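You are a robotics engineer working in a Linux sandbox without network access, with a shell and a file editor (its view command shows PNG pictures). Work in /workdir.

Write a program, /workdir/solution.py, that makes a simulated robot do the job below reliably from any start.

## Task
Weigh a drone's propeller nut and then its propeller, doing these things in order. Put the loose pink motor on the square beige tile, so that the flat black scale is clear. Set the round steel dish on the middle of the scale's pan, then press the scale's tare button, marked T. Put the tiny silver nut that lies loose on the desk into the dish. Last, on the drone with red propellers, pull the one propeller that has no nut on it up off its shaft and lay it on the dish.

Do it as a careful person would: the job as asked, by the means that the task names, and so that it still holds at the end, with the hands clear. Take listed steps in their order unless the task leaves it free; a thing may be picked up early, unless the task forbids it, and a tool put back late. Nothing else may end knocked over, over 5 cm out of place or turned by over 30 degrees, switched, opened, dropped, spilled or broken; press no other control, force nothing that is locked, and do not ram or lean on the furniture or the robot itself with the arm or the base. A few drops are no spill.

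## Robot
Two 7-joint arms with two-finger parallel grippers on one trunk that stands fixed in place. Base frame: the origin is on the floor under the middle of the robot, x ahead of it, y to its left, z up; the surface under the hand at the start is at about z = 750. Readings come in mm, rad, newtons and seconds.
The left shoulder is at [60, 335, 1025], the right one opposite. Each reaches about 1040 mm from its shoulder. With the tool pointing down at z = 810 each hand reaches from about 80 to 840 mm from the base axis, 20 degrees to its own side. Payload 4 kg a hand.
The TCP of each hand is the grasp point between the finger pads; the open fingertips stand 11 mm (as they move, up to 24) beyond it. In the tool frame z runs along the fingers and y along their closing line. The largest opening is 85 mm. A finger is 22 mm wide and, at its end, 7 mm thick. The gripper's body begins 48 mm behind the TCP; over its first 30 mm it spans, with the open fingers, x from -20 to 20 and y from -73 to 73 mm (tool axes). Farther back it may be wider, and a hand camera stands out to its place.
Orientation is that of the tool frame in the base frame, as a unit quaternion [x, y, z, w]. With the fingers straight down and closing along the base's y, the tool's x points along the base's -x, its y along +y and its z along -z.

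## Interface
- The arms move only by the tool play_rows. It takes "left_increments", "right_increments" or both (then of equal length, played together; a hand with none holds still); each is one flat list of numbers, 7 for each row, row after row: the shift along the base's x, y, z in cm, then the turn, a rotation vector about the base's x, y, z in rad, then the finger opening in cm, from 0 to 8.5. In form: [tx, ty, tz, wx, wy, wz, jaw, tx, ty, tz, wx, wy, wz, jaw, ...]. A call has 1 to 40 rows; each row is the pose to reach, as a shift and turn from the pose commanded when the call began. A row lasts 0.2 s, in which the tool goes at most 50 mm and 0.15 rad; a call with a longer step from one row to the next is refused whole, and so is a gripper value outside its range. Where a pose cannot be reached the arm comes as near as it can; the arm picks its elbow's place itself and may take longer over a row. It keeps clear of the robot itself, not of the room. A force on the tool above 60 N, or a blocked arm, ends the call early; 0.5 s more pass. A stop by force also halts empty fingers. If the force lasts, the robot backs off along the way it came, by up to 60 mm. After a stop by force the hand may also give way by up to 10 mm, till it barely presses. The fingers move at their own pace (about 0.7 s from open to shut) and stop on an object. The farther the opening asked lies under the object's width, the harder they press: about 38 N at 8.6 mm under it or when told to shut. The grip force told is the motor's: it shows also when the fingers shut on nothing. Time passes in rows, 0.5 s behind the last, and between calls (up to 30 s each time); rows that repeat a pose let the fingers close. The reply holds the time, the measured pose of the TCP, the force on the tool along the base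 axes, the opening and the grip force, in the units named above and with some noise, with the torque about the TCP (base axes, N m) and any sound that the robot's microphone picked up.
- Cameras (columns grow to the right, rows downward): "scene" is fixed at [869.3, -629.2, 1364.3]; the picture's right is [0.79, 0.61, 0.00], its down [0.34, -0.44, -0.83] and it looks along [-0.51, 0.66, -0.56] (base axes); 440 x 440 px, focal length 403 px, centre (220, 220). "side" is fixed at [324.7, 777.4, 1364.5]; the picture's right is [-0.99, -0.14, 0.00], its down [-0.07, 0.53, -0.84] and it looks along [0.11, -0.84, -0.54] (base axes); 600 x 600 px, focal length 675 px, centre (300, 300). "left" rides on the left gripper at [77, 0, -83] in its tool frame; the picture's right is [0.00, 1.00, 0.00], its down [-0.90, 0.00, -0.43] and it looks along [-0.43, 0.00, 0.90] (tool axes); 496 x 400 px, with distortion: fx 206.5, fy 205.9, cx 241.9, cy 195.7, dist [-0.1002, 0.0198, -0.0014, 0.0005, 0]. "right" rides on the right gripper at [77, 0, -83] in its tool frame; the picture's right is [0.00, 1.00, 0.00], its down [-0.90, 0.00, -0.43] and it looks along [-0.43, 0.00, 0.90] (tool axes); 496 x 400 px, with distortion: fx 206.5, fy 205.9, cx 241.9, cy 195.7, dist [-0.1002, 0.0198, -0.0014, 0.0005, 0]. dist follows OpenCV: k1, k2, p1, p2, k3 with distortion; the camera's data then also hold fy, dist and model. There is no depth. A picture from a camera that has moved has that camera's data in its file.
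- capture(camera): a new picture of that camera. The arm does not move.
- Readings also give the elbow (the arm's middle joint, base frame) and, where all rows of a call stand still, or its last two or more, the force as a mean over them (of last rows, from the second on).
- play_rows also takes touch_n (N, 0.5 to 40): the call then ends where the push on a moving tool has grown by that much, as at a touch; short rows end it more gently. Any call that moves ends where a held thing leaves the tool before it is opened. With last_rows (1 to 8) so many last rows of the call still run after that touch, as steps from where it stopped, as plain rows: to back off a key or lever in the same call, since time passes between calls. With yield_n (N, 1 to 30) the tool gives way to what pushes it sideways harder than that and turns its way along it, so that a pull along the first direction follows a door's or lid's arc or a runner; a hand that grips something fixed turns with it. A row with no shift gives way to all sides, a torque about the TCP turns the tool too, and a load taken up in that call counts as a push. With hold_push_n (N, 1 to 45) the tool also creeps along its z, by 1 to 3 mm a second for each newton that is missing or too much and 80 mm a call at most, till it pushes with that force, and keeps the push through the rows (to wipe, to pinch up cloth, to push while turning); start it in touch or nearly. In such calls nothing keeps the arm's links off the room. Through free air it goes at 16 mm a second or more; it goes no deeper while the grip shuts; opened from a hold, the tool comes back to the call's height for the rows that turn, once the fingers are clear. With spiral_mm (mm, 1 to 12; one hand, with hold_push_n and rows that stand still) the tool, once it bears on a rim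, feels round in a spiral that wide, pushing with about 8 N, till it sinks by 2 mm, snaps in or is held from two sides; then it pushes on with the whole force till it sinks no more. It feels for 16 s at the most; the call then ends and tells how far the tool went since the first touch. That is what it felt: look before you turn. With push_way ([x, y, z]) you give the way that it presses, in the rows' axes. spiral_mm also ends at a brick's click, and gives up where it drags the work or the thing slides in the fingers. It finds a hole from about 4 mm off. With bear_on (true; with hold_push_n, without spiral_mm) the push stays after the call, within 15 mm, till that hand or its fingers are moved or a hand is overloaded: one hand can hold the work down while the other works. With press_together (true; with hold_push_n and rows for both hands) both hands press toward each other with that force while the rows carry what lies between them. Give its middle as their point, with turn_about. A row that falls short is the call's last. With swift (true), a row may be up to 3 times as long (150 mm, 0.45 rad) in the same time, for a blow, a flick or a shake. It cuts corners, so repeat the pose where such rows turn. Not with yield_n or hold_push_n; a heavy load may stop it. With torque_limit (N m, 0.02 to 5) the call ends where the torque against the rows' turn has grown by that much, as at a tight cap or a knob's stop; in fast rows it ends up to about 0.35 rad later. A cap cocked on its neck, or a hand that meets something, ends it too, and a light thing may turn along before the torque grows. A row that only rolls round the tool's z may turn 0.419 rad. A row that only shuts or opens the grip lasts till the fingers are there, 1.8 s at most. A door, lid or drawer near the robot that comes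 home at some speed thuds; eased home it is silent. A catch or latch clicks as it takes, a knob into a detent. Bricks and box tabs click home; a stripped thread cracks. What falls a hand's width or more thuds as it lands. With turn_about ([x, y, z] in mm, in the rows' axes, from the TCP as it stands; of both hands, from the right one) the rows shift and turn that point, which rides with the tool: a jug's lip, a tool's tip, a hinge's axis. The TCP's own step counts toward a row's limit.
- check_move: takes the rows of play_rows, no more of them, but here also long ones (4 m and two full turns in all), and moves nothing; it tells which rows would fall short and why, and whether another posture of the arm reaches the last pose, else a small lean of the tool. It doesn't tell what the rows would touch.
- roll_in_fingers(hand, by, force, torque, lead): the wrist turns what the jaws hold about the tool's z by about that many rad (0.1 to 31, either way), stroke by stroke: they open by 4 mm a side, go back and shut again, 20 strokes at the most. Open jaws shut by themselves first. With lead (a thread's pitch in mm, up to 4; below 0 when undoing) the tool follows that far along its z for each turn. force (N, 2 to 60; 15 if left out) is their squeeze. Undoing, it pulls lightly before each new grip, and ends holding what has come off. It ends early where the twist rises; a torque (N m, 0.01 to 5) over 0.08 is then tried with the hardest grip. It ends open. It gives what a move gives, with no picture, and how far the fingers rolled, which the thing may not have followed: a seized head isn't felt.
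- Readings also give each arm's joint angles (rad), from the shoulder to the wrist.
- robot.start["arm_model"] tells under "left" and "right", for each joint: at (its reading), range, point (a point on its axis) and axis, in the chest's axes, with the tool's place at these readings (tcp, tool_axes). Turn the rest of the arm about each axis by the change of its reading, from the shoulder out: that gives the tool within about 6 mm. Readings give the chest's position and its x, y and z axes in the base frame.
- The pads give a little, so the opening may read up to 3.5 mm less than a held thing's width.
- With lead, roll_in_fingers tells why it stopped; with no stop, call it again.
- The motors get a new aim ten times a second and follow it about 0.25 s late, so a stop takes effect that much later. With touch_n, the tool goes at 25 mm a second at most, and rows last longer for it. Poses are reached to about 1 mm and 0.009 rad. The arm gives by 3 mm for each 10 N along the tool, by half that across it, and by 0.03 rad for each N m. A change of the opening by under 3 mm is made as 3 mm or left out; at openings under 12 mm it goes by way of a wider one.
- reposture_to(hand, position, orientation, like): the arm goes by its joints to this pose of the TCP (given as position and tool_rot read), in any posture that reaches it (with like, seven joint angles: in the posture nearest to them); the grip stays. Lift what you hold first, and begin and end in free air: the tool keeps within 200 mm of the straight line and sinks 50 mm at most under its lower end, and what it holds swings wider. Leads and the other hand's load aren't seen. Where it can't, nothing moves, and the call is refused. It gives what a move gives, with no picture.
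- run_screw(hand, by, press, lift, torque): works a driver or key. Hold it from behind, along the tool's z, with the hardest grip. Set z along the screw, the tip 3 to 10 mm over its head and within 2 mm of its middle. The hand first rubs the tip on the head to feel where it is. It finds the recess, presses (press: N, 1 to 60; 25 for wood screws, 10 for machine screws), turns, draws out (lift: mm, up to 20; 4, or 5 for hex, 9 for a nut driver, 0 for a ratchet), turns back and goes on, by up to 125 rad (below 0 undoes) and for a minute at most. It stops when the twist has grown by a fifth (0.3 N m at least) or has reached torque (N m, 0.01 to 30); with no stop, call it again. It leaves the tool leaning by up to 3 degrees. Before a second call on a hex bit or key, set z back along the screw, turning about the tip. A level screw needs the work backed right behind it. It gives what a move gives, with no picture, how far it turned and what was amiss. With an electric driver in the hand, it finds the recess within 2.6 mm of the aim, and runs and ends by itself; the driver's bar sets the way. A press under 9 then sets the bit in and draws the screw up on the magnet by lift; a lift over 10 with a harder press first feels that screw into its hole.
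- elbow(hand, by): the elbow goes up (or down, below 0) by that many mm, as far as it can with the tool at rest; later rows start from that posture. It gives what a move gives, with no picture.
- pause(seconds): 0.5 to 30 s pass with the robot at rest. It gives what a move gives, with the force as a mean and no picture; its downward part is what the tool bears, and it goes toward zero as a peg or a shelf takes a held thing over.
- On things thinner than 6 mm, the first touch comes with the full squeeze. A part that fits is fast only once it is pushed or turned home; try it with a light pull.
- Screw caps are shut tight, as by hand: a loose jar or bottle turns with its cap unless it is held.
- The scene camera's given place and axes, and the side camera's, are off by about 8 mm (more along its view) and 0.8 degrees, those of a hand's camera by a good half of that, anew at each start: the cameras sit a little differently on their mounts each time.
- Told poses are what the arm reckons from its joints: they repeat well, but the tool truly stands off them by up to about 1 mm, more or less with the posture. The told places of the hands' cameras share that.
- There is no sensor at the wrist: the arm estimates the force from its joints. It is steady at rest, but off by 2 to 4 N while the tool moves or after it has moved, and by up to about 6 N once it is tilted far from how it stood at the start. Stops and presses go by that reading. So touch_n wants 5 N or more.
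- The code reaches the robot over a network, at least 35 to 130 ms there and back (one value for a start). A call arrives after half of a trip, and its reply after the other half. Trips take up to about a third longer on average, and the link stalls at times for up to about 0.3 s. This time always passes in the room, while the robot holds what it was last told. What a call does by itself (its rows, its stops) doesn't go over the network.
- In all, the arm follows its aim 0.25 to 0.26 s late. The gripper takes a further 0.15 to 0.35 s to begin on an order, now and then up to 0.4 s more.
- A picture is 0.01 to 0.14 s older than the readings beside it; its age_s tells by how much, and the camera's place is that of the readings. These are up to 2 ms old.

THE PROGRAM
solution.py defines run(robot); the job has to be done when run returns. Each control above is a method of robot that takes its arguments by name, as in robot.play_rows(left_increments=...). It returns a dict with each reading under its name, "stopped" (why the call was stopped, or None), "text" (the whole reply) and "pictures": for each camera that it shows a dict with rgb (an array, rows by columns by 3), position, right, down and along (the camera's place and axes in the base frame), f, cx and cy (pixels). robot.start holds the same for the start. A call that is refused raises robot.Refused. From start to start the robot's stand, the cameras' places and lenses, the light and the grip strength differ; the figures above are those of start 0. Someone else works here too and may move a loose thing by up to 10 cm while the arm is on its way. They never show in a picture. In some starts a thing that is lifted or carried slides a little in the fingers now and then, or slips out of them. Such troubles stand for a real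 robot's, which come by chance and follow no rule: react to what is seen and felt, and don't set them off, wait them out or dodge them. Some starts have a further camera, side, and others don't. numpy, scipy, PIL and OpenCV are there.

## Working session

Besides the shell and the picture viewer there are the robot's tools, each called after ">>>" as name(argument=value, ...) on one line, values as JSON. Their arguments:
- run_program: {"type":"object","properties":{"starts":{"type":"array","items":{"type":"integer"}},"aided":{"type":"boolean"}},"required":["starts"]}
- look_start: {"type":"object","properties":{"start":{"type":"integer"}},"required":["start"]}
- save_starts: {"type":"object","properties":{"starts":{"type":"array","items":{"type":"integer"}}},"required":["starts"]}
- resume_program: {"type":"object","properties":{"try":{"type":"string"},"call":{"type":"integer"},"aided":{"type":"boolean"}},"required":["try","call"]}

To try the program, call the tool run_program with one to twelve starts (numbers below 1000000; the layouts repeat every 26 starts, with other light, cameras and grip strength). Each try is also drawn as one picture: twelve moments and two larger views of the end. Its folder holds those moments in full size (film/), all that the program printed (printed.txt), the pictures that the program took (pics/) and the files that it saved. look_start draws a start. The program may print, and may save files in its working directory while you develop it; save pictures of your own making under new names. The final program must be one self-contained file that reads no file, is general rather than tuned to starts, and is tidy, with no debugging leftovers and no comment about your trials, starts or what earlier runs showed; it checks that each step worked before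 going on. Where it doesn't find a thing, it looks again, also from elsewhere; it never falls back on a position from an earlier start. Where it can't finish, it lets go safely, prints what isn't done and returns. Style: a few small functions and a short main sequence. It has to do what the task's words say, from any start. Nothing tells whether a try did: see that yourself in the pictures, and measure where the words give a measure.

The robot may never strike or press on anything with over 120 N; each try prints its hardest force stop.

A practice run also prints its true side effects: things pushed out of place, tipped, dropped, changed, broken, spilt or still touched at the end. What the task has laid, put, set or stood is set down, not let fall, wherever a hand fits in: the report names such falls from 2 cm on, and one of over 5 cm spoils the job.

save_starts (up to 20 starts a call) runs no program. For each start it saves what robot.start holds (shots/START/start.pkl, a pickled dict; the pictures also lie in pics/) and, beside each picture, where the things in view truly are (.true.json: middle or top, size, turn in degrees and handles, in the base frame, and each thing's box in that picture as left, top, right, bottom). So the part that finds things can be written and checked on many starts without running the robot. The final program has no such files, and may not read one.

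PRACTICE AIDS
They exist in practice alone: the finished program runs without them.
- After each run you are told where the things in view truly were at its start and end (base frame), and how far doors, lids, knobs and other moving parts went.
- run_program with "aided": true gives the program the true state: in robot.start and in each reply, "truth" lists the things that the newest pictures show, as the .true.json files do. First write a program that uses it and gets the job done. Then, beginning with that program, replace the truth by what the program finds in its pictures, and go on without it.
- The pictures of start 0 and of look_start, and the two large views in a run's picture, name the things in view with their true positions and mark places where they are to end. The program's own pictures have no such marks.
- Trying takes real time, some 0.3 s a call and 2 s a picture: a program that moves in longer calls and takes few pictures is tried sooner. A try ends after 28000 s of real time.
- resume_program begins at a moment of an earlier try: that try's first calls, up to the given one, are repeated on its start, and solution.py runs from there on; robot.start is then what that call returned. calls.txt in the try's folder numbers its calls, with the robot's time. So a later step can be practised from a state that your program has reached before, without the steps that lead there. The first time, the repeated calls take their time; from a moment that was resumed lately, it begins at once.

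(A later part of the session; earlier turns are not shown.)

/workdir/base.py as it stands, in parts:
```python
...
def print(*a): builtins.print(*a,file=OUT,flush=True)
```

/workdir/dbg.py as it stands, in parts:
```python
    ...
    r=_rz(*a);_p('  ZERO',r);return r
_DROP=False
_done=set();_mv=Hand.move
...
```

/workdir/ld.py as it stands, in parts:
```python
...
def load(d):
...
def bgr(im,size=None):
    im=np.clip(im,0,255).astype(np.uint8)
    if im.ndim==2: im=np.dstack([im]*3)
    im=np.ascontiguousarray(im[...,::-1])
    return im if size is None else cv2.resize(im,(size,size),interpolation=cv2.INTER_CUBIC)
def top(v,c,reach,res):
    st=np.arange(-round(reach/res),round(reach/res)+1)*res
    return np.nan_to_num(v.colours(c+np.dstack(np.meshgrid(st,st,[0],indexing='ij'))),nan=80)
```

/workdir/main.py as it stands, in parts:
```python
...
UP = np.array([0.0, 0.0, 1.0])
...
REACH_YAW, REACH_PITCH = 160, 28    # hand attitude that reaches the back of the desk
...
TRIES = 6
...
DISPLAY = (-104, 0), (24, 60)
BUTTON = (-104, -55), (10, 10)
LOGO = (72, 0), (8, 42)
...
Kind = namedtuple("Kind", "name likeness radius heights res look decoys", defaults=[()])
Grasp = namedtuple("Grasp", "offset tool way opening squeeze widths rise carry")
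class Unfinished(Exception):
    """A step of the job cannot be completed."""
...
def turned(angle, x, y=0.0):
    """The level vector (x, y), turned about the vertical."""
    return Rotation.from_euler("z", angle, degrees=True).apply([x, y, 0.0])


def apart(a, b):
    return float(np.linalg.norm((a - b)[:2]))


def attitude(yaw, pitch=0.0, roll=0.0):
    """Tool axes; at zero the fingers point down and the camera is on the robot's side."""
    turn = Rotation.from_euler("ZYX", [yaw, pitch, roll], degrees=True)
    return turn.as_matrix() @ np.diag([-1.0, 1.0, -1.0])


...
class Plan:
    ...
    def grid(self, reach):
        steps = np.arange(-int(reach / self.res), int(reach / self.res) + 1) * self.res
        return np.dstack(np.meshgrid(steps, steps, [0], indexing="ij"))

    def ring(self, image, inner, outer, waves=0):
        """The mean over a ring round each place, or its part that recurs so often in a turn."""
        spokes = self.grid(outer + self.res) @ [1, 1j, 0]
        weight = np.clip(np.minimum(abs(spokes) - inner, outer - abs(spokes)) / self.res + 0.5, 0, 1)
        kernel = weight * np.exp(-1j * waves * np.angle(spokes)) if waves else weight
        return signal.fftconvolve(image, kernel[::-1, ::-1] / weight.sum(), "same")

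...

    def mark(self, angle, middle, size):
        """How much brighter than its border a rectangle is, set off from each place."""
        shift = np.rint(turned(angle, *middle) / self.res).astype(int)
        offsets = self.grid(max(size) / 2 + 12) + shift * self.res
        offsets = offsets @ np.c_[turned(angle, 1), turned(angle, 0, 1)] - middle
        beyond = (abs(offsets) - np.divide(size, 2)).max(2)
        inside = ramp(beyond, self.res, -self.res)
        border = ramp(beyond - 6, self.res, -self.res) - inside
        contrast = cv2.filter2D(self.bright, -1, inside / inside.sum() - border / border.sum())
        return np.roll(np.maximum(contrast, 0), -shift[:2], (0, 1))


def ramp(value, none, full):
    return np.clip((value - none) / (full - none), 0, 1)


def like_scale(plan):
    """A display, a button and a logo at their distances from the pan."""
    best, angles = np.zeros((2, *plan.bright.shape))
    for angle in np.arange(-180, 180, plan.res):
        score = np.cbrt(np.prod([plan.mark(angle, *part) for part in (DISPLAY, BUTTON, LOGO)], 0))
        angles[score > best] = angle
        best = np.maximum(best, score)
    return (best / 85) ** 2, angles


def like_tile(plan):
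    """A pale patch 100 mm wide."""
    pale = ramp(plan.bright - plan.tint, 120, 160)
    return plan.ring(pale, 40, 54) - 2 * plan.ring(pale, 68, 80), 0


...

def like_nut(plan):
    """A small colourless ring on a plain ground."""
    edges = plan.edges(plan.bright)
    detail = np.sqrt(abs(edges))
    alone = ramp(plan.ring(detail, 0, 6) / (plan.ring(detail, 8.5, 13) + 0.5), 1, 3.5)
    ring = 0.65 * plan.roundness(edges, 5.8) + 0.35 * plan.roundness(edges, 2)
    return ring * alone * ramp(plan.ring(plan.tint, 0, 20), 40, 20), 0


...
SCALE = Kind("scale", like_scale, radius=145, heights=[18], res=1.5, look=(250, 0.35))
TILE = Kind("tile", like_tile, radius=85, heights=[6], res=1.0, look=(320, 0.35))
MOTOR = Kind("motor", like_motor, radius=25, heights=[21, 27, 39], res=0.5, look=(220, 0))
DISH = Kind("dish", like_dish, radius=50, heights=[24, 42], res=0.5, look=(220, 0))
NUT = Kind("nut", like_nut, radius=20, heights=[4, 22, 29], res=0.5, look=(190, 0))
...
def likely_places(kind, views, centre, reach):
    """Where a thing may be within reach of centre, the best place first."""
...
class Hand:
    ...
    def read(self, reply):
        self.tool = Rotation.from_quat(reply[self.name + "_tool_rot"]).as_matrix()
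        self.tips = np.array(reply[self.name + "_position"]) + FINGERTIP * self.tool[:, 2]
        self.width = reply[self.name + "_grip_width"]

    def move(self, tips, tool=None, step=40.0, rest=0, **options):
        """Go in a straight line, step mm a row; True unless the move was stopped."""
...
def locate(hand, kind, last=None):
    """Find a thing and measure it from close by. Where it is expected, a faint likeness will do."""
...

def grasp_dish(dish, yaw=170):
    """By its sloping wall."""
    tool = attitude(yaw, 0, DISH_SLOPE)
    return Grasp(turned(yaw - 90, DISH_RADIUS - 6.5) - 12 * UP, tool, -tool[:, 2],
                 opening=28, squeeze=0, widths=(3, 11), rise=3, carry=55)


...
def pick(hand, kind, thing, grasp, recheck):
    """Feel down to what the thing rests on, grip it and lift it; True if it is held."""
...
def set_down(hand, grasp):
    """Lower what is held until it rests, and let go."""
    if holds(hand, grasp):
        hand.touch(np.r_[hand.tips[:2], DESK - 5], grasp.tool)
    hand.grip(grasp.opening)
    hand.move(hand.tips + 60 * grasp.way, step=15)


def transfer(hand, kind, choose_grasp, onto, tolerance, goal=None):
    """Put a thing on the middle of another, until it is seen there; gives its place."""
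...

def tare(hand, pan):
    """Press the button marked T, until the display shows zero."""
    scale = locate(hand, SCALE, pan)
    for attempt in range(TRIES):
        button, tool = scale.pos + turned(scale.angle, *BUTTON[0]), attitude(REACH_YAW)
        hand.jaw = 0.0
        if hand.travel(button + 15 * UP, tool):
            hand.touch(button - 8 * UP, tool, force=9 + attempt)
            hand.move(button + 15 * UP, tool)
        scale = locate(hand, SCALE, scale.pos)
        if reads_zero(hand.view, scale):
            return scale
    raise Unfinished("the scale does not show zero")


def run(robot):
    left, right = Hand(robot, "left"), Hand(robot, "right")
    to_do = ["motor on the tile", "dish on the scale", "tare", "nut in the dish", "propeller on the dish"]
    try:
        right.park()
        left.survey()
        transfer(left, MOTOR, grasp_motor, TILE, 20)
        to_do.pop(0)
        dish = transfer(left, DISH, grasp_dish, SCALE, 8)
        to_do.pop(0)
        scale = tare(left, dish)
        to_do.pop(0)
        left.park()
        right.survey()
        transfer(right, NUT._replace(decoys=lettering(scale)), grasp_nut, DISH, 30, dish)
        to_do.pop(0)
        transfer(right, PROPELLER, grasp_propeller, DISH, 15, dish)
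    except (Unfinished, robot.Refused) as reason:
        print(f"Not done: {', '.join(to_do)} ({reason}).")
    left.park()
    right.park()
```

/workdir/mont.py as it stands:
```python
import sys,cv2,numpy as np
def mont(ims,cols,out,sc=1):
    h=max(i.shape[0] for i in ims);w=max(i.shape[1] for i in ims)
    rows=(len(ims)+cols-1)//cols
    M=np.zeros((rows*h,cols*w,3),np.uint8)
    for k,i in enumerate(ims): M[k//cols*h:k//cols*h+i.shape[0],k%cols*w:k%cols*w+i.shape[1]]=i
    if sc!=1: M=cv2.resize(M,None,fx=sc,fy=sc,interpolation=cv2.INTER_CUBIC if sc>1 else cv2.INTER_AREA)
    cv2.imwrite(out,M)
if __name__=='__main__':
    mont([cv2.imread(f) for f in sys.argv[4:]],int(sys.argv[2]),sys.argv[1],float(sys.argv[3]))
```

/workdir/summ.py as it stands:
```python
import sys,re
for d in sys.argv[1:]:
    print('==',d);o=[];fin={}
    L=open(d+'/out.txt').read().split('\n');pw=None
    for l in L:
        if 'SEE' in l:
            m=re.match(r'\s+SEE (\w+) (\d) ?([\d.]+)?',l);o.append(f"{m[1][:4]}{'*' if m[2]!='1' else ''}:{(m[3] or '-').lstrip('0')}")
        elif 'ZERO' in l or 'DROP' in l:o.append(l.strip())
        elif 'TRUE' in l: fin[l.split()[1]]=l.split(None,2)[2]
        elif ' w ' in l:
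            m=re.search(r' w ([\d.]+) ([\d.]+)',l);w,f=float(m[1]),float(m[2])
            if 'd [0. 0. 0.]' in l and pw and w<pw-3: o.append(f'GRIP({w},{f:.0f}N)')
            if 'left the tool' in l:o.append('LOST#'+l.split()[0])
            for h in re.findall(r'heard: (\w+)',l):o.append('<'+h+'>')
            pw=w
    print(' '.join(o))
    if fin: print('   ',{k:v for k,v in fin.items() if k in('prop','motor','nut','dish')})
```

View /workdir/v/a.png

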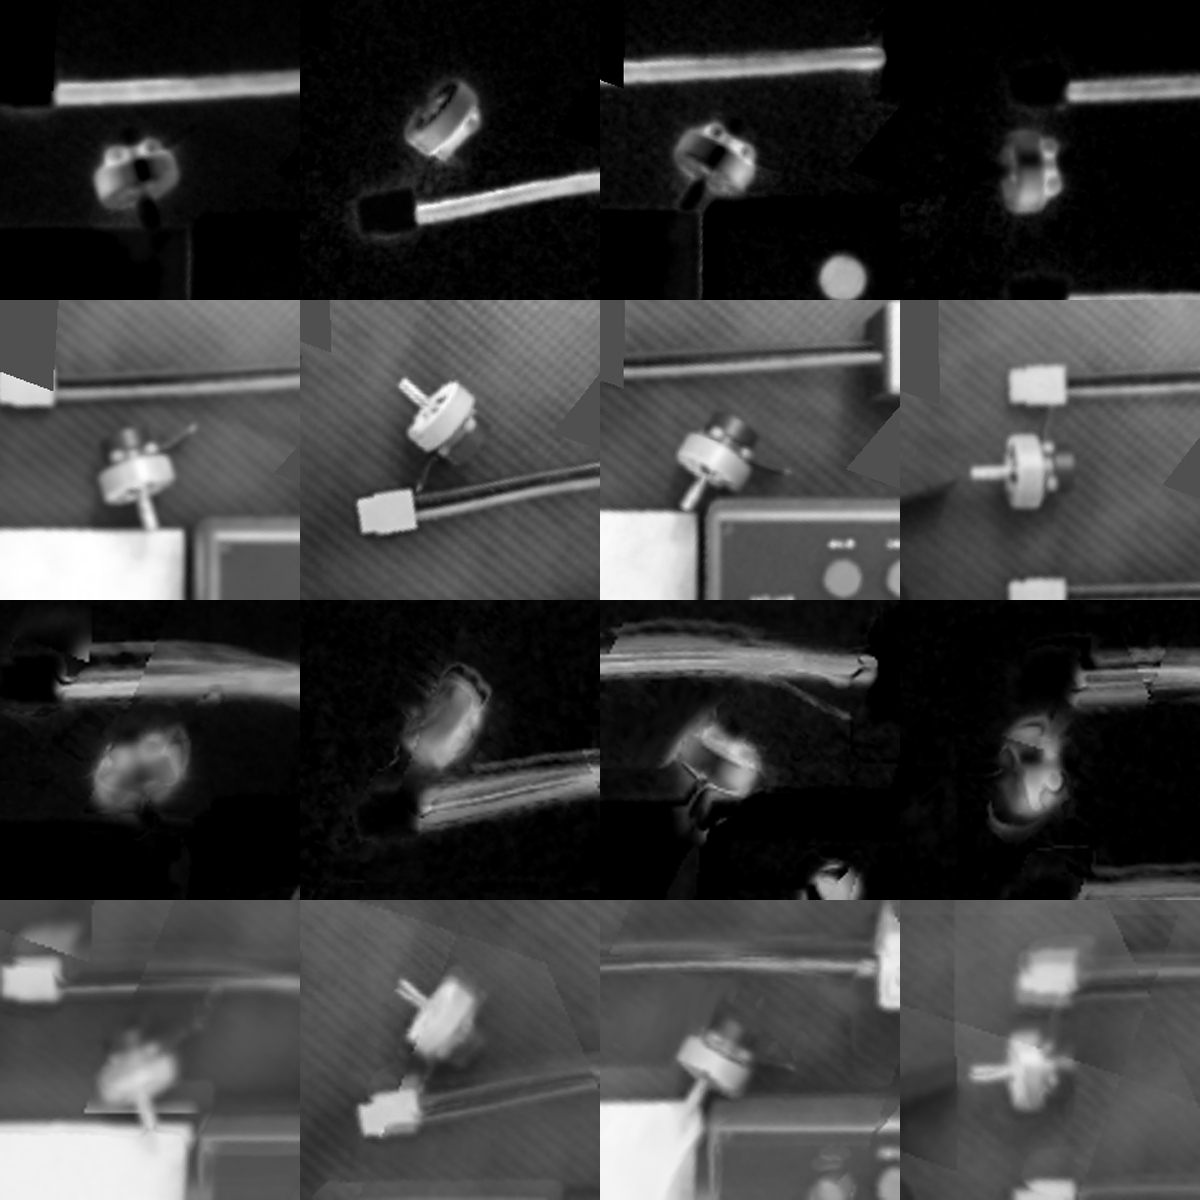

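```bash
cd /workdir && cp main.py main_v1.py && python - <<'E'
s=open('main.py').read()
s=s.replace('''    def mark(self, angle, middle, size):
        """How much brighter than its border a rectangle is, set off from each place."""''','''    def mark(self, image, angle, middle, size):
        """How much a rectangle, set off from each place, stands out from its border."""''')
s=s.replace("contrast = cv2.filter2D(self.bright, -1,","contrast = cv2.filter2D(image, -1,")
s=s.replace('''        return np.roll(np.maximum(contrast, 0), -shift[:2], (0, 1))
''','''        return np.roll(np.maximum(contrast, 0), -shift[:2], (0, 1))

    def best_turn(self, likeness, step):
        """For each place the highest likeness over all angles, and that angle."""
        best, angles = np.zeros((2, *self.bright.shape))
        for angle in np.arange(-180, 180, step):
            score = likeness(angle)
            angles[score > best] = angle
            best = np.maximum(best, score)
        return best, angles
''')
a=s.index('    best, angles = np.zeros((2, *plan.bright.shape))');b=s.index('def like_tile')
s=s[:a]+'''    def likeness(angle):
        marks = [plan.mark(plan.bright, angle, *part) / 85 for part in (DISPLAY, BUTTON, LOGO)]
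        return np.prod(marks, axis=0) ** (2 / 3)

    return plan.best_turn(likeness, plan.res)


'''+s[b:]
s=s.replace('''def like_nut(plan):''','''def like_fallen_motor(plan):
    """A pink bar with a bright shaft on one side and a dark foot on the other."""
    pink = ramp(plan.ring(plan.red, 0, 3), 0, 0.15) * ramp(plan.bright - plan.tint / 3, 70, 120)

    def likeness(angle):
        shaft = plan.mark(plan.bright, angle, (14, 0), (12, 5))
        foot = plan.mark(-plan.bright, angle, (-14, 0), (9, 14))
        return plan.mark(pink, angle, (0, 0), (12, 27)) * np.sqrt((shaft + foot) / 60)

    return plan.best_turn(likeness, 5)


def like_nut(plan):''')
s=s.replace('''DISH = Kind(''','''FALLEN_MOTOR = Kind("motor", like_fallen_motor, radius=30, heights=[18, 36], res=0.8, look=(220, 0))
DISH = Kind(''')
open('main.py','w').write(s)
E
cat > t8.py <<'E'
from ld import *
import time
def show(n,r): print('  ',n,' | '.join(f'{t.score:.2f} {t.pos} {t.angle:.0f}' for t in r[:4]))
for d in sys.argv[1:]:
    V=load(d);c=V[-1].T['motor'];print(d,c)
    v=sorted(V[9:],key=lambda v:apart(v.eye,c))[0]
    sv=[w for w in V if w.tag==''][-6:]
    t=time.time();show('close',likely_places(FALLEN_MOTOR,[v],v.eye,110));t1=time.time()
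    show('survey',likely_places(FALLEN_MOTOR,sv,c+[60,0,0],420));print(t1-t,time.time()-t1)
E
python t8.py runs/015_*
```

```text
runs/015_start18 [665.  25. 760.]
   close 0.63 [680.3  18.5 768. ] 160 | 0.33 [723.5 101.7 768. ] -75
   survey 0.49 [678.6  18.6 768. ] 155 | 0.21 [715.4  90.6 786. ] -70 | 0.42 [ 491.4 -242.2  786. ] 95 | 0.47 [ 377.8 -226.2  786. ] 155
2.694899797439575 5.515638828277588
runs/015_start20 [629.  52. 760.]
   close 0.84 [615.9  48.9 786. ] -130 | 0.32 [555.9 113.7 786. ] -170
   survey 0.56 [615.4  48.8 768. ] -125 | 0.47 [ 492.2 -224.8  768. ] -170 | 0.37 [ 493.8 -194.4  786. ] 95 | 0.28 [690.6 287.2 768. ] -25
2.793358325958252 5.646686315536499
runs/015_start21 [724.  60. 760.]
   close 0.53 [729.6  44.  768. ] -30 | 0.25 [773.6  96.8 768. ] -80 | 0.21 [688.  103.2 768. ] -20
   survey 0.52 [724.8  52.  786. ] -100 | 0.25 [771.2  90.4 786. ] -65 | 0.59 [ 553.6 -244.   786. ] -170 | 0.51 [ 427.2 -252.   768. ] 150
2.9954965114593506 5.844239234924316
runs/015_start22 [577.  29. 760.]
   close 0.73 [585.   19.8 786. ] -85
   survey 0.57 [587.4  24.2 768. ] -145 | 0.40 [ 494.6 -191.8  786. ] 95 | 0.44 [ 374.6 -195.   768. ] 155 | 0.37 [ 493.  -222.2  768. ] -170
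2.96737003326416 5.927402496337891
```

```bash
cd /workdir && python - <<'E'
s=open('main.py').read()
a=s.index('    pink = ramp(plan.ring(plan.red, 0, 3), 0, 0.15)');b=s.index('def like_nut')
s=s[:a]+'''    pink = ramp(ndimage.grey_closing(plan.red, round(7 / plan.res)), 0.04, 0.16)

    def likeness(angle):
        shaft = plan.mark(plan.bright - plan.tint, angle, (16, 0), (12, 4))
        foot = plan.mark(-plan.bright, angle, (-16, 0), (8, 12))
        return plan.mark(pink, angle, (-2, 0), (17, 28)) * np.sqrt((shaft + foot / 2) / 60)

    return plan.best_turn(likeness, 5)


'''+s[b:]
open('main.py','w').write(s)
E
python t8.py runs/015_*
```

```text
runs/015_start18 [665.  25. 760.]
   close 0.62 [673.1  17.7 786. ] -180 | 0.47 [724.3  92.9 786. ] -80 | 0.39 [641.9  15.3 768. ] 5 | 0.28 [557.9   3.3 768. ] -35
   survey 0.45 [677.   12.2 768. ] 105 | 0.38 [721.8  90.6 786. ] -70 | 0.42 [633.8 103.4 786. ] 55 | 0.36 [633.8  -3.8 768. ] -90
3.364217758178711 6.668334007263184
runs/015_start20 [629.  52. 760.]
   close 0.72 [617.5  48.9 786. ] -135 | 0.47 [723.9 144.1 786. ] -70 | 0.27 [651.1  52.1 768. ] 10 | 0.30 [552.7  96.9 786. ] -175
   survey 0.40 [610.6  56.8 768. ] -60 | 0.43 [625.  152.8 786. ] 120 | 0.37 [719.4 141.6 786. ] 170 | 0.43 [540.2 154.4 786. ] 130
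3.3828797340393066 6.733078956604004
runs/015_start21 [724.  60. 760.]
   close 0.62 [728.   47.2 786. ] -35 | 0.45 [778.4  94.4 768. ] -75 | 0.34 [695.2  53.6 768. ] 0 | 0.37 [690.4 100.8 768. ] -30
   survey 0.49 [731.2  56.8 768. ] -105 | 0.41 [772.8  88.8 786. ] -65 | 0.50 [680.  221.6 786. ] -65 | 0.46 [598.4 103.2 786. ] 60
3.6150825023651123 7.485633134841919
runs/015_start22 [577.  29. 760.]
   close 0.86 [587.4  20.6 786. ] -95 | 0.26 [554.6  43.  768. ] -120 | 0.26 [640.2  43.  768. ] -120 | 0.23 [550.6  87.8 768. ] 0
   survey 0.55 [593.8  22.6 768. ] -170 | 0.44 [640.2 155.4 768. ] 125 | 0.45 [547.4 155.4 786. ] 55 | 0.31 [635.4  48.2 768. ] -105
3.4255337715148926 6.622140169143677
```

```bash
cd /workdir && python - <<'E'
s=open('main.py').read()
a=s.index('    def mark(self');b=s.index('    def best_turn')
s=s[:a]+'''    def mark(self, image, angle, middle, size, contrast=1.0):
        """The mean over a rectangle set off from each place, less a share of its border's."""
        shift = np.rint(turned(angle, *middle) / self.res).astype(int)
        offsets = self.grid(max(size) / 2 + 12) + shift * self.res
        offsets = offsets @ np.c_[turned(angle, 1), turned(angle, 0, 1)] - middle
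        beyond = (abs(offsets) - np.divide(size, 2)).max(2)
        inside = ramp(beyond, self.res, -self.res)
        border = ramp(beyond - 6, self.res, -self.res) - inside
        mean = cv2.filter2D(image, -1, inside / inside.sum() - contrast * border / border.sum())
        return np.roll(np.maximum(mean, 0), -shift[:2], (0, 1))

'''+s[b:]
a=s.index('    pink = ramp(ndimage.grey_closing');b=s.index('def like_nut')
s=s[:a]+'''    red = ramp(ndimage.grey_closing(plan.red, round(7 / plan.res)), 0.04, 0.12)
    pink, metal = red * ramp(plan.bright, 80, 120), ramp(plan.bright - plan.tint, 90, 170)
    dark = ramp(plan.bright + plan.tint, 200, 120)

    def likeness(angle):
        bell = plan.mark(pink, angle, (0, 0), (13, 28))
        shaft = plan.mark(metal, angle, (16, 0), (10, 3), contrast=0.2)
        foot = plan.mark(dark, angle, (-17, 0), (6, 12), contrast=0)
        return 1.5 * bell * np.sqrt(shaft * foot)

    return plan.best_turn(likeness, 5)


'''+s[b:]
open('main.py','w').write(s)
E
python t8.py runs/015_*
```

```text
runs/015_start18 [665.  25. 760.]
   close 0.97 [675.5  20.1 786. ] 15 | 0.42 [721.9 106.5 768. ] -145 | 0.32 [636.3  72.1 768. ] -175 | 0.22 [643.5  12.9 768. ] 15
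   survey 0.71 [672.2  21.8 768. ] 5 | 0.62 [566.6 221.8 768. ] 90 | 0.22 [720.2  95.4 786. ] -160 | 0.25 [641.8 108.2 768. ] 150
2.787731409072876 5.852140188217163
runs/015_start20 [629.  52. 760.]
   close 1.07 [615.9  49.7 786. ] -130 | 0.60 [550.3 121.7 768. ] -165 | 0.36 [555.1  72.1 768. ] 170 | 0.30 [721.5 151.3 786. ] -145
   survey 0.78 [615.4  50.4 768. ] -125 | 0.54 [567.4 272.8 768. ] 90 | 0.41 [588.2 295.2 786. ] -180 | 0.43 [ 500.2 -204.   786. ] 175
2.8010902404785156 5.684626817703247
runs/015_start21 [724.  60. 760.]
   close 0.93 [726.4  44.8 786. ] -25 | 0.37 [773.6  93.6 768. ] 155 | 0.29 [687.2  96.  768. ] -160 | 0.21 [800.   65.6 768. ] 150
   survey 0.86 [729.6  45.6 768. ] -30 | 0.25 [769.6  87.2 786. ] -55 | 0.63 [ 540.8 -271.2  768. ] -25 | 0.59 [857.6 474.4 768. ] -55
2.7412188053131104 5.865989923477173
runs/015_start22 [577.  29. 760.]
   close 1.00 [585.8  21.4 786. ] -90 | 0.30 [549.8  91.  768. ] -180
   survey 0.83 [585.8  21.  768. ] -90 | 0.47 [565.  273.8 768. ] 100 | 0.47 [589.  296.2 786. ] -180 | 0.30 [645.  158.6 768. ] 150
2.7635457515716553 5.6845479011535645
```

```bash
cd /workdir && python - <<'E'
s=open('main.py').read()
s=s.replace('radius=30, heights=[18, 36], res=0.8','radius=30, heights=[22], res=0.8')
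s=s.replace('''def grasp_dish(''','''def grasp_fallen_motor(motor):
    """Across the bell, with the camera over the shaft, leaning no more than the reach needs."""
    lean = attitude(REACH_YAW, REACH_PITCH * ramp(motor.pos[0], 650, 830)) @ attitude(REACH_YAW).T
    return Grasp(turned(motor.angle, 2) - 10 * UP, lean @ attitude(motor.angle + 180), UP,
                 opening=42, squeeze=20, widths=(24, 33), rise=3, carry=44)


def grasp_dish(''')
s=s.replace('''def tare(hand, pan):''','''def stand_up_motor(hand):
    """Put the fallen motor on its foot again, on the scale, where the hand has room to tip it."""
    pan = locate(hand, SCALE).pos
    motor = locate(hand, FALLEN_MOTOR)
    grasp = grasp_fallen_motor(motor)
    try:
        if pick(hand, FALLEN_MOTOR, motor, grasp, recheck=False):
            for yaw, pitch in (REACH_YAW, 0), (75, 0), (75, 68):
                hand.move(pan + 30 * UP, attitude(yaw, pitch), step=25)
    finally:
        set_down(hand, grasp._replace(tool=hand.tool))


def clear_scale(hand):
    """Put the motor on the tile. If it is nowhere to be seen upright, it may have fallen over."""
    for _ in range(TRIES):
        try:
            return transfer(hand, MOTOR, grasp_motor, TILE, 20)
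        except Unfinished:
            stand_up_motor(hand)
    raise Unfinished("the motor does not stay upright")


def tare(hand, pan):''')
s=s.replace("        transfer(left, MOTOR, grasp_motor, TILE, 20)\n","        clear_scale(left)\n")
open('main.py','w').write(s)
E
(cat main.py; sed 's/^_DROP=False/_DROP=True/' dbg.py) > solution.py; python t8.py runs/015_* | grep -v "^[0-9]"
```

```text
runs/015_start18 [665.  25. 760.]
   close 0.87 [676.3  20.1 772. ] 15 | 0.41 [721.1 104.9 772. ] -145 | 0.31 [637.1  71.3 772. ] -175 | 0.22 [643.5  12.9 772. ] 15
   survey 0.73 [669.   23.4 772. ] 0 | 0.60 [563.4 221.8 772. ] 90 | 0.26 [640.2 108.2 772. ] 150 | 0.31 [641.8 221.8 772. ] -50
runs/015_start20 [629.  52. 760.]
   close 1.05 [615.1  48.9 772. ] -130 | 0.58 [551.9 120.9 772. ] -165 | 0.35 [556.7  72.9 772. ] 170
   survey 0.76 [615.4  48.8 772. ] -130 | 0.51 [564.2 271.2 772. ] 100 | 0.22 [642.6 157.6 772. ] 150 | 0.41 [ 503.4 -220.   772. ] 175
runs/015_start21 [724.  60. 760.]
   close 0.92 [728.   45.6 772. ] -30 | 0.36 [772.8  92.8 772. ] 155 | 0.29 [685.6  96.  772. ] -175 | 0.21 [798.4  65.6 772. ] 150
   survey 0.88 [728.   45.6 772. ] -30 | 0.29 [692.8 106.4 772. ] 150 | 0.58 [852.8 469.6 772. ] -60 | 0.30 [603.2 108.  772. ] 155
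runs/015_start22 [577.  29. 760.]
   close 0.99 [585.   19.8 772. ] -85 | 0.30 [551.4  89.4 772. ] -180
   survey 0.81 [585.8  21.  772. ] -90 | 0.45 [565. 269. 772.] -35 | 0.31 [641.8 158.6 772. ] 150 | 0.24 [552.2 161.8 772. ] 155
```

>>> run_program(starts=[18,20,21,22], aided=true)

```text
start 18: the program ran to its end; ended at 637 s after 287 calls; force stops 0; side effects: none; picture: runs/016_start18/film.png
truly, at the start (base frame, mm): spare 2306 motor middle [390.0, 50.0, 774.0], turned -90.0 degrees; ceramic charging tile top [750.0, -10.0, 756.0], turned -90.0 degrees; parts dish middle [380.0, 240.0, 762.0], turned -90.0 degrees; kitchen scale pan top [398.0, 50.0, 768.0], turned -90.0 degrees; kitchen scale tare button middle [294.0, -5.0, 769.0], slid to -0.0 (shut 0.0, open 2.0); propeller nut middle [410.0, -100.0, 754.0], turned -90.0 degrees; nut dish top [380.0, 240.0, 757.0], turned -90.0 degrees; red drone nose starboard motor middle [365.0, -241.0, 776.0], turned to 0.0 degrees (shut 0.0, open 360.0); propeller nut middle [497.0, -263.0, 794.0], turned -90.0 degrees; red tail starboard propeller middle [494.0, -251.0, 786.0], turned -90.0 degrees; red drone tail starboard motor middle [497.0, -263.0, 776.0], turned to -0.3 degrees (shut 0.0, open 360.0); red drone nose strap tab middle [426.0, -303.0, 796.0], turned to -0.0 degrees (shut 0.0, open 70.0); red drone power socket middle [515.0, -351.0, 807.0], turned to 8.0 degrees (shut -15.0, open 45.0); tied strap bundle middle [481.0, -203.0, 770.0], turned -88.0 degrees; second speaker middle [678.0, -150.0, 837.0], turned -86.0 degrees; red drone nose battery strap middle [422.0, -328.0, 790.0], slid to -0.0 (shut -3.0, open 3.0)
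truly, at the end (base frame, mm): spare 2306 motor middle [741.0, -10.0, 762.0], turned -102.0 degrees; ceramic charging tile top [750.0, -10.0, 756.0], turned -90.0 degrees; parts dish middle [399.0, 59.0, 780.0], turned -77.0 degrees; kitchen scale pan top [400.0, 48.0, 768.0], turned -88.0 degrees; kitchen scale tare button middle [298.0, -11.0, 769.0], slid to -0.0 (shut 0.0, open 2.0); propeller nut middle [399.0, 60.0, 779.0], turned -91.0 degrees; nut dish top [399.0, 59.0, 775.0], turned -77.0 degrees; red drone nose starboard motor middle [364.0, -241.0, 776.0], turned to -0.7 degrees (shut 0.0, open 360.0); red drone tail strap tab middle [457.0, -384.0, 797.0], turned to -0.0 degrees (shut 0.0, open 70.0); propeller nut middle [336.0, -419.0, 793.0], turned -89.0 degrees; propeller nut middle [373.0, -474.0, 795.0], turned -90.0 degrees; red drone tail battery strap middle [461.0, -359.0, 792.0], slid to -0.0 (shut -3.0, open 3.0); propeller nut middle [469.0, -440.0, 793.0], turned -89.0 degrees; red drone nose battery strap middle [422.0, -327.0, 790.0], slid to -0.0 (shut -3.0, open 3.0); red nose port propeller middle [340.0, -430.0, 785.0], turned -89.0 degrees; amber nose starboard propeller middle [377.0, -462.0, 788.0], turned -90.0 degrees
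truly, parts that move: kitchen scale tare button slides from 0 (shut) to 2 (open) mm: -0 at the start, -0 to 1.6 on the way, -0 at the end; red drone nose starboard motor turns from 0 (shut) to 360 (open) degrees: 0 at the start, -1.6 to 0.3 on the way, -0.7 at the end; red drone tail starboard motor turns from 0 (shut) to 360 (open) degrees: -0.3 at the start, -0.3 to 0.7 on the way, 0.5 at the end; red drone nose strap tab turns from 0 (shut) to 70 (open) degrees: -0 at the start, -0 to -0 on the way, -0 at the end; red drone power socket turns from -15 (shut) to 45 (open) degrees: 8 at the start, 8 to 8 on the way, 8 at the end; red drone nose battery strap slides from -3 (shut) to 3 (open) mm: -0 at the start, -0 to -0 on the way, -0 at the end; red drone tail strap tab turns from 0 (shut) to 70 (open) degrees: -0 at the start, -0 to -0 on the way, -0 at the end; red drone tail battery strap slides from -3 (shut) to 3 (open) mm: -0 at the start, -0 to -0 on the way, -0 at the end

start 20: the program ran to its end; ended at 699 s after 324 calls; force stops 0; side effects: none; picture: runs/016_start20/film.png
truly, at the start (base frame, mm): spare 2306 motor middle [390.0, 100.0, 774.0], turned -90.0 degrees; ceramic charging tile top [750.0, 40.0, 756.0], turned -90.0 degrees; parts dish middle [380.0, 290.0, 762.0], turned -90.0 degrees; kitchen scale pan top [398.0, 100.0, 768.0], turned -90.0 degrees; kitchen scale tare button middle [294.0, 45.0, 769.0], slid to -0.0 (shut 0.0, open 2.0); propeller nut middle [410.0, -50.0, 754.0], turned -90.0 degrees; nut dish top [380.0, 290.0, 757.0], turned -90.0 degrees; red drone nose starboard motor middle [365.0, -191.0, 776.0], turned to 0.0 degrees (shut 0.0, open 360.0); propeller nut middle [497.0, -213.0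, 794.0], turned -90.0 degrees; yellow battery middle [545.0, 200.0, 768.0], turned -90.0 degrees; red tail starboard propeller middle [494.0, -201.0, 786.0], turned -90.0 degrees; red drone power socket middle [515.0, -301.0, 807.0], turned to 8.0 degrees (shut -15.0, open 45.0); red drone tail starboard motor middle [497.0, -213.0, 776.0], turned to -0.3 degrees (shut 0.0, open 360.0); battery checker middle [565.0, 300.0, 766.0], turned 0.0 degrees; red drone nose strap tab middle [427.0, -253.0, 796.0], turned to -0.0 degrees (shut 0.0, open 70.0); tied strap bundle middle [481.0, -153.0, 770.0], turned -88.0 degrees
truly, at the end (base frame, mm): spare 2306 motor middle [741.0, 41.0, 762.0], turned -85.0 degrees; ceramic charging tile top [750.0, 40.0, 756.0], turned -90.0 degrees; parts dish middle [400.0, 99.0, 780.0], turned -79.0 degrees; kitchen scale pan top [398.0, 100.0, 768.0], turned -90.0 degrees; kitchen scale tare button middle [294.0, 45.0, 769.0], slid to -0.0 (shut 0.0, open 2.0); propeller nut middle [400.0, 99.0, 779.0], turned -89.0 degrees; nut dish top [400.0, 99.0, 775.0], turned -79.0 degrees; red drone nose starboard motor middle [363.0, -193.0, 776.0], turned to -5.8 degrees (shut 0.0, open 360.0); propeller nut middle [373.0, -424.0, 795.0], turned -91.0 degrees; amber nose starboard propeller middle [378.0, -412.0, 788.0], turned -91.0 degrees; propeller nut middle [337.0, -371.0, 793.0], turned -85.0 degrees; propeller nut middle [471.0, -390.0, 793.0], turned -89.0 degrees; amber drone nose strap tab middle [434.0, -507.0, 810.0], turned to -0.0 degrees (shut 0.0, open 70.0); red drone tail strap tab middle [458.0, -334.0, 797.0], turned to -0.0 degrees (shut 0.0, open 70.0); red nose port propeller middle [342.0, -382.0, 785.0], turned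 -85.0 degrees; red tail port propeller middle [466.0, -378.0, 785.0], turned -89.0 degrees
truly, parts that move: kitchen scale tare button slides from 0 (shut) to 2 (open) mm: -0 at the start, -0 to 1.6 on the way, -0 at the end; red drone nose starboard motor turns from 0 (shut) to 360 (open) degrees: 0 at the start, -15.4 to 0.8 on the way, -5.8 at the end; red drone power socket turns from -15 (shut) to 45 (open) degrees: 8 at the start, 8 to 8 on the way, 8 at the end; red drone tail starboard motor turns from 0 (shut) to 360 (open) degrees: -0.3 at the start, -0.3 to 2.5 on the way, 2 at the end; red drone nose strap tab turns from 0 (shut) to 70 (open) degrees: -0 at the start, -0 to -0 on the way, -0 at the end; amber drone nose strap tab turns from 0 (shut) to 70 (open) degrees: -0 at the start, -0 to -0 on the way, -0 at the end; red drone tail strap tab turns from 0 (shut) to 70 (open) degrees: -0 at the start, -0 to -0 on the way, -0 at the end; spare 2306 motor bell turns from 0 (shut) to 360 (open) degrees: 0 at the start, -0.5 to 0.5 on the way, 0.5 at the end
Not done: propeller on the dish (the propeller could not be put on the dish).

start 21: the program ran to its end; ended at 511 s after 243 calls; force stops 0; side effects: none; picture: runs/016_start21/film.png
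truly, at the start (base frame, mm): spare 2306 motor middle [440.0, 50.0, 774.0], turned -90.0 degrees; ceramic charging tile top [800.0, -10.0, 756.0], turned -90.0 degrees; parts dish middle [430.0, 240.0, 762.0], turned -90.0 degrees; kitchen scale pan top [448.0, 50.0, 768.0], turned -90.0 degrees; kitchen scale tare button middle [344.0, -5.0, 769.0], slid to -0.0 (shut 0.0, open 2.0); propeller nut middle [460.0, -100.0, 754.0], turned -90.0 degrees; nut dish top [430.0, 240.0, 757.0], turned -90.0 degrees; red drone nose starboard motor middle [415.0, -241.0, 776.0], turned to 0.0 degrees (shut 0.0, open 360.0); propeller nut middle [547.0, -263.0, 794.0], turned -90.0 degrees; red drone nose strap tab middle [476.0, -303.0, 796.0], turned to -0.0 degrees (shut 0.0, open 70.0); red tail starboard propeller middle [544.0, -251.0, 786.0], turned -90.0 degrees; red nose starboard propeller middle [408.0, -250.0, 786.0], turned -90.0 degrees; red drone tail starboard motor middle [547.0, -263.0, 776.0], turned to -0.3 degrees (shut 0.0, open 360.0); tied strap bundle middle [531.0, -203.0, 770.0], turned -88.0 degrees; red drone nose battery strap middle [472.0, -328.0, 790.0], slid to -0.0 (shut -3.0, open 3.0); red drone power socket middle [565.0, -351.0, 807.0], turned to 8.0 degrees (shut -15.0, open 45.0)
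truly, at the end (base frame, mm): spare 2306 motor middle [793.0, -7.0, 762.0], turned -119.0 degrees; ceramic charging tile top [800.0, -10.0, 756.0], turned -90.0 degrees; parts dish middle [449.0, 48.0, 780.0], turned -85.0 degrees; kitchen scale pan top [448.0, 50.0, 768.0], turned -90.0 degrees; kitchen scale tare button middle [344.0, -5.0, 769.0], slid to -0.0 (shut 0.0, open 2.0); propeller nut middle [488.0, -36.0, 754.0], turned -52.0 degrees; nut dish top [449.0, 48.0, 775.0], turned -85.0 degrees; red drone nose starboard motor middle [415.0, -241.0, 776.0], turned to 0.0 degrees (shut 0.0, open 360.0); propeller nut middle [386.0, -419.0, 793.0], turned -89.0 degrees; red nose port propeller middle [390.0, -431.0, 786.0], turned -89.0 degrees; propeller nut middle [423.0, -474.0, 795.0], turned -90.0 degrees; amber nose starboard propeller middle [427.0, -462.0, 788.0], turned -90.0 degrees; red drone nose port motor middle [386.0, -419.0, 775.0], turned to 0.3 degrees (shut 0.0, open 360.0); red drone tail strap tab middle [507.0, -385.0, 797.0], turned to -0.0 degrees (shut 0.0, open 70.0); red drone nose battery strap middle [472.0, -328.0, 790.0], slid to -0.0 (shut -3.0, open 3.0); red drone nose strap tab middle [476.0, -303.0, 796.0], turned to -0.0 degrees (shut 0.0, open 70.0)
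truly, parts that move: kitchen scale tare button slides from 0 (shut) to 2 (open) mm: -0 at the start, -0 to 1.5 on the way, -0 at the end; red drone nose starboard motor turns from 0 (shut) to 360 (open) degrees: 0 at the start, 0 to 0 on the way, 0 at the end; red drone nose strap tab turns from 0 (shut) to 70 (open) degrees: -0 at the start, -0 to -0 on the way, -0 at the end; red drone tail starboard motor turns from 0 (shut) to 360 (open) degrees: -0.3 at the start, -0.3 to -0.3 on the way, -0.3 at the end; red drone nose battery strap slides from -3 (shut) to 3 (open) mm: -0 at the start, -0 to -0 on the way, -0 at the end; red drone power socket turns from -15 (shut) to 45 (open) degrees: 8 at the start, 8 to 8 on the way, 8 at the end; spare 2306 motor bell turns from 0 (shut) to 360 (open) degrees: 0 at the start, -0.3 to 0.4 on the way, -0.1 at the end; red drone nose port motor turns from 0 (shut) to 360 (open) degrees: 0.3 at the start, 0.3 to 0.3 on the way, 0.3 at the end
Not done: nut in the dish, propeller on the dish (the nut was not found).

start 22: the program ran to its end; ended at 504 s after 224 calls; force stops 0; side effects: none; picture: runs/016_start22/film.png
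truly, at the start (base frame, mm): spare 2306 motor middle [390.0, 100.0, 774.0], turned -90.0 degrees; ceramic charging tile top [750.0, 40.0, 756.0], turned -90.0 degrees; parts dish middle [380.0, 290.0, 762.0], turned -90.0 degrees; kitchen scale pan top [398.0, 100.0, 768.0], turned -90.0 degrees; kitchen scale tare button middle [294.0, 45.0, 769.0], slid to -0.0 (shut 0.0, open 2.0); propeller nut middle [410.0, -50.0, 754.0], turned -90.0 degrees; nut dish top [380.0, 290.0, 757.0], turned -90.0 degrees; red drone nose starboard motor middle [365.0, -191.0, 776.0], turned to 0.0 degrees (shut 0.0, open 360.0); radio pitch stick middle [626.0, 414.0, 814.0], turned to -0.0 degrees (shut -25.0, open 25.0); battery checker middle [565.0, 300.0, 766.0], turned 0.0 degrees; yellow battery middle [545.0, 200.0, 768.0], turned -90.0 degrees; propeller nut middle [497.0, -213.0, 794.0], turned -90.0 degrees; radio roll gimbal middle [626.0, 414.0, 788.0], turned to 0.0 degrees (shut -25.0, open 25.0); red drone nose strap tab middle [427.0, -253.0, 796.0], turned to -0.0 degrees (shut 0.0, open 70.0); red nose starboard propeller middle [358.0, -200.0, 786.0], turned -90.0 degrees; red tail starboard propeller middle [494.0, -201.0, 786.0], turned -90.0 degrees
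truly, at the end (base frame, mm): spare 2306 motor middle [740.0, 39.0, 762.0], turned -86.0 degrees; ceramic charging tile top [750.0, 40.0, 756.0], turned -90.0 degrees; parts dish middle [399.0, 100.0, 780.0], turned -78.0 degrees; kitchen scale pan top [398.0, 100.0, 768.0], turned -90.0 degrees; kitchen scale tare button middle [294.0, 45.0, 769.0], slid to -0.0 (shut 0.0, open 2.0); propeller nut middle [413.0, -34.0, 754.0], turned -99.0 degrees; nut dish top [399.0, 100.0, 775.0], turned -78.0 degrees; red drone nose starboard motor middle [365.0, -191.0, 776.0], turned to 0.0 degrees (shut 0.0, open 360.0); propeller nut middle [373.0, -424.0, 795.0], turned -90.0 degrees; amber nose starboard propeller middle [377.0, -412.0, 788.0], turned -90.0 degrees; propeller nut middle [468.0, -391.0, 793.0], turned -90.0 degrees; propeller nut middle [336.0, -369.0, 793.0], turned -89.0 degrees; amber drone nose strap tab middle [434.0, -507.0, 810.0], turned to -0.0 degrees (shut 0.0, open 70.0); red drone tail strap tab middle [457.0, -335.0, 797.0], turned to -0.0 degrees (shut 0.0, open 70.0); red tail port propeller middle [464.0, -379.0, 786.0], turned -90.0 degrees; red nose port propeller middle [340.0, -381.0, 786.0], turned -89.0 degrees
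truly, parts that move: kitchen scale tare button slides from 0 (shut) to 2 (open) mm: -0 at the start, -0 to 1.6 on the way, -0 at the end; red drone nose starboard motor turns from 0 (shut) to 360 (open) degrees: 0 at the start, 0 to 0 on the way, 0 at the end; radio pitch stick turns from -25 (shut) to 25 (open) degrees: -0 at the start, -0 to -0 on the way, -0 at the end; radio roll gimbal turns from -25 (shut) to 25 (open) degrees: 0 at the start, 0 to 0 on the way, 0 at the end; red drone nose strap tab turns from 0 (shut) to 70 (open) degrees: -0 at the start, -0 to -0 on the way, -0 at the end; amber drone nose strap tab turns from 0 (shut) to 70 (open) degrees: -0 at the start, -0 to -0 on the way, -0 at the end; red drone tail strap tab turns from 0 (shut) to 70 (open) degrees: -0 at the start, -0 to -0 on the way, -0 at the end; spare 2306 motor bell turns from 0 (shut) to 360 (open) degrees: 0 at the start, 0 to 0.9 on the way, 0.9 at the end
Not done: nut in the dish, propeller on the dish (the nut was not found).
```

```bash
cd /workdir && python summ.py runs/016_*; python - <<'E'
from ld import *
ims=[]
for d,k in (('runs/016_start20','prop'),('runs/016_start21','nut'),('runs/016_start22','nut')):
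    V=load(d)
    c=V[-1].T[k]
    W=sorted([v for v in V if apart(v.T[k],c)<2],key=lambda v:apart(v.eye,c))
    print(c,W[0].eye)
    ims.append(bgr(top(W[0],c,90 if k=='prop' else 40,.25),450))
cv2.imwrite('v/a.png',np.hstack(ims))
E
```

```text
== runs/016_start18
tile*:.83 tile:.88 moto*:.97 moto:1.09 moto:.94 GRIP(28.8,23N) DROPTEST 0 15 GRIP(20.5,0N) tile:.89 moto:1.06 moto:1.07 moto:- tile:.87 moto:.74 moto:1.09 moto:.94 GRIP(28.8,22N) tile:.87 moto:.86 scal*:.98 scal:1.28 dish*:.95 dish:.98 dish:.73 GRIP(5.9,22N) DROPTEST 2 8 GRIP(0.0,18N) scal:1.42 dish:.98 dish:.98 dish:.74 GRIP(6.4,22N) scal:1.27 dish:.99 scal:.97 <click> scal:1.19 ZERO True dish:.97 nut*:.69 nut:.78 nut:.56 GRIP(9.7,19N) DROPTEST 0 7 GRIP(4.0,0N) dish:.98 nut:.64 nut*:.70 nut:.84 nut:.58 GRIP(9.7,16N) dish:.98 nut:.56 dish:.98 prop*:.48 prop:.96 prop:.70 GRIP(13.6,15N) <pop> DROPTEST 6 12 GRIP(9.2,0N) dish:.98 prop:.74 prop:1.15 prop:.76 GRIP(13.2,11N) LOST#240 dish:.98 prop:.92 prop:.91 GRIP(13.6,14N) LOST#255 dish:.98 prop:.90 prop:.95 prop:.92 GRIP(13.6,12N) dish:.88 prop:1.02
    {'motor': '[741.0, -10.0, 762.0] -102.0 0', 'dish': '[399.0, 59.0, 780.0] -77.0 0', 'nut': '[399.0, 60.0, 779.0] -91.0 0', 'prop': '[392.0, 50.0, 793.0] -105.0 0'}
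== runs/016_start20
tile*:.87 tile:.85 moto*:1.01 moto:1.02 moto:.87 GRIP(28.8,35N) DROPTEST 6 15 GRIP(20.0,0N) tile:.86 moto:.54 moto*:1.03 moto:.70 moto:.66 GRIP(28.8,35N) tile:.88 moto:.95 scal*:1.07 scal:1.34 dish*:.96 dish:.98 dish:.77 GRIP(6.0,34N) DROPTEST 3 8 GRIP(0.0,29N) scal:1.10 dish:.51 dish*:.60 dish:.88 dish:.56 GRIP(9.6,35N) scal:1.25 dish:.99 scal:1.18 <click> scal:1.40 ZERO True dish:.98 nut*:.66 nut:.84 nut:.62 GRIP(9.6,24N) DROPTEST 3 6 GRIP(3.6,0N) dish:.98 nut:.63 nut*:.48 nut:.84 nut:.57 GRIP(9.6,25N) dish:.98 nut:.60 dish:.99 prop*:.79 prop:1.00 prop:.84 GRIP(13.6,19N) <pop> DROPTEST 1 12 GRIP(8.8,0N) dish:.99 prop:.75 prop:1.03 prop:1.14 GRIP(9.6,0N) dish:.98 prop:.98 GRIP(10.0,0N) dish:.98 prop:.98 GRIP(9.2,0N) dish:.98 prop:1.01 GRIP(10.0,0N) dish:.99 prop:1.00 GRIP(9.2,0N) dish:.98 prop:1.01
    {'motor': '[741.0, 41.0, 762.0] -85.0 0', 'dish': '[400.0, 99.0, 780.0] -79.0 0', 'nut': '[400.0, 99.0, 779.0] -89.0 0', 'prop': '[369.0, -163.0, 757.0] -87.0 2'}
== runs/016_start21
tile*:.89 tile:.87 moto*:.97 moto:1.02 moto:- tile:.85 moto:.74 moto:1.04 moto:1.05 moto:.93 GRIP(28.8,42N) DROPTEST 1 18 GRIP(20.2,0N) tile:.88 moto:.85 moto:1.05 moto:.94 GRIP(28.4,42N) tile:.86 moto:.95 scal*:.88 scal:1.37 dish*:.96 dish:.97 dish:.73 GRIP(6.1,41N) DROPTEST 3 8 GRIP(0.0,35N) scal:1.29 dish:.49 dish*:.91 dish:.89 dish:.53 GRIP(8.3,42N) scal:1.29 dish:.99 scal:1.12 <click> scal:1.25 ZERO True dish:.99 nut*:.74 nut:.83 nut:.60 GRIP(9.7,30N) DROPTEST 1 6 GRIP(5.0,0N) dish:.99 nut:.28 nut*:.48 nut:.40 nut:.29 nut:.29 nut:- nut*:.47 nut:.41 nut:.31 nut:.24 nut:.22
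    {'motor': '[793.0, -7.0, 762.0] -119.0 0', 'dish': '[449.0, 48.0, 780.0] -85.0 0', 'nut': '[488.0, -36.0, 754.0] -52.0 0', 'prop': '[408.0, -250.0, 786.0] -90.0 0'}
== runs/016_start22
tile*:.87 tile:.89 moto*:.98 moto:1.02 moto:.99 GRIP(28.8,33N) DROPTEST 12 15 GRIP(20.5,0N) tile:.82 moto:1.08 moto:1.07 moto:1.04 GRIP(28.8,33N) tile:.88 moto:.77 scal*:.82 scal:1.22 dish*:.96 dish:.97 dish:.77 GRIP(5.9,36N) DROPTEST 3 8 GRIP(0.0,30N) scal:1.07 dish:.56 dish*:.56 dish:.90 dish:.57 GRIP(9.6,37N) scal:1.20 dish:.99 scal:1.09 <click> scal:.96 ZERO True dish:.98 nut*:.72 nut:.83 nut:.63 GRIP(9.6,24N) DROPTEST 4 6 GRIP(3.7,0N) dish:.98 nut:.27 nut*:.55 nut:.42 nut:.32 nut:.41 nut:.53 nut*:.56 nut:.33 nut:.31 nut:.41 nut:.52
    {'motor': '[740.0, 39.0, 762.0] -86.0 0', 'dish': '[399.0, 100.0, 780.0] -78.0 0', 'nut': '[413.0, -34.0, 754.0] -99.0 90', 'prop': '[358.0, -200.0, 786.0] -90.0 0'}
[ 369. -163.  757.] [ 375.  -154.   972.9]
[488. -36. 754.] [486.4 -44.4 969.9]
[413. -34. 754.] [418.1 -30.3 944.8]
```

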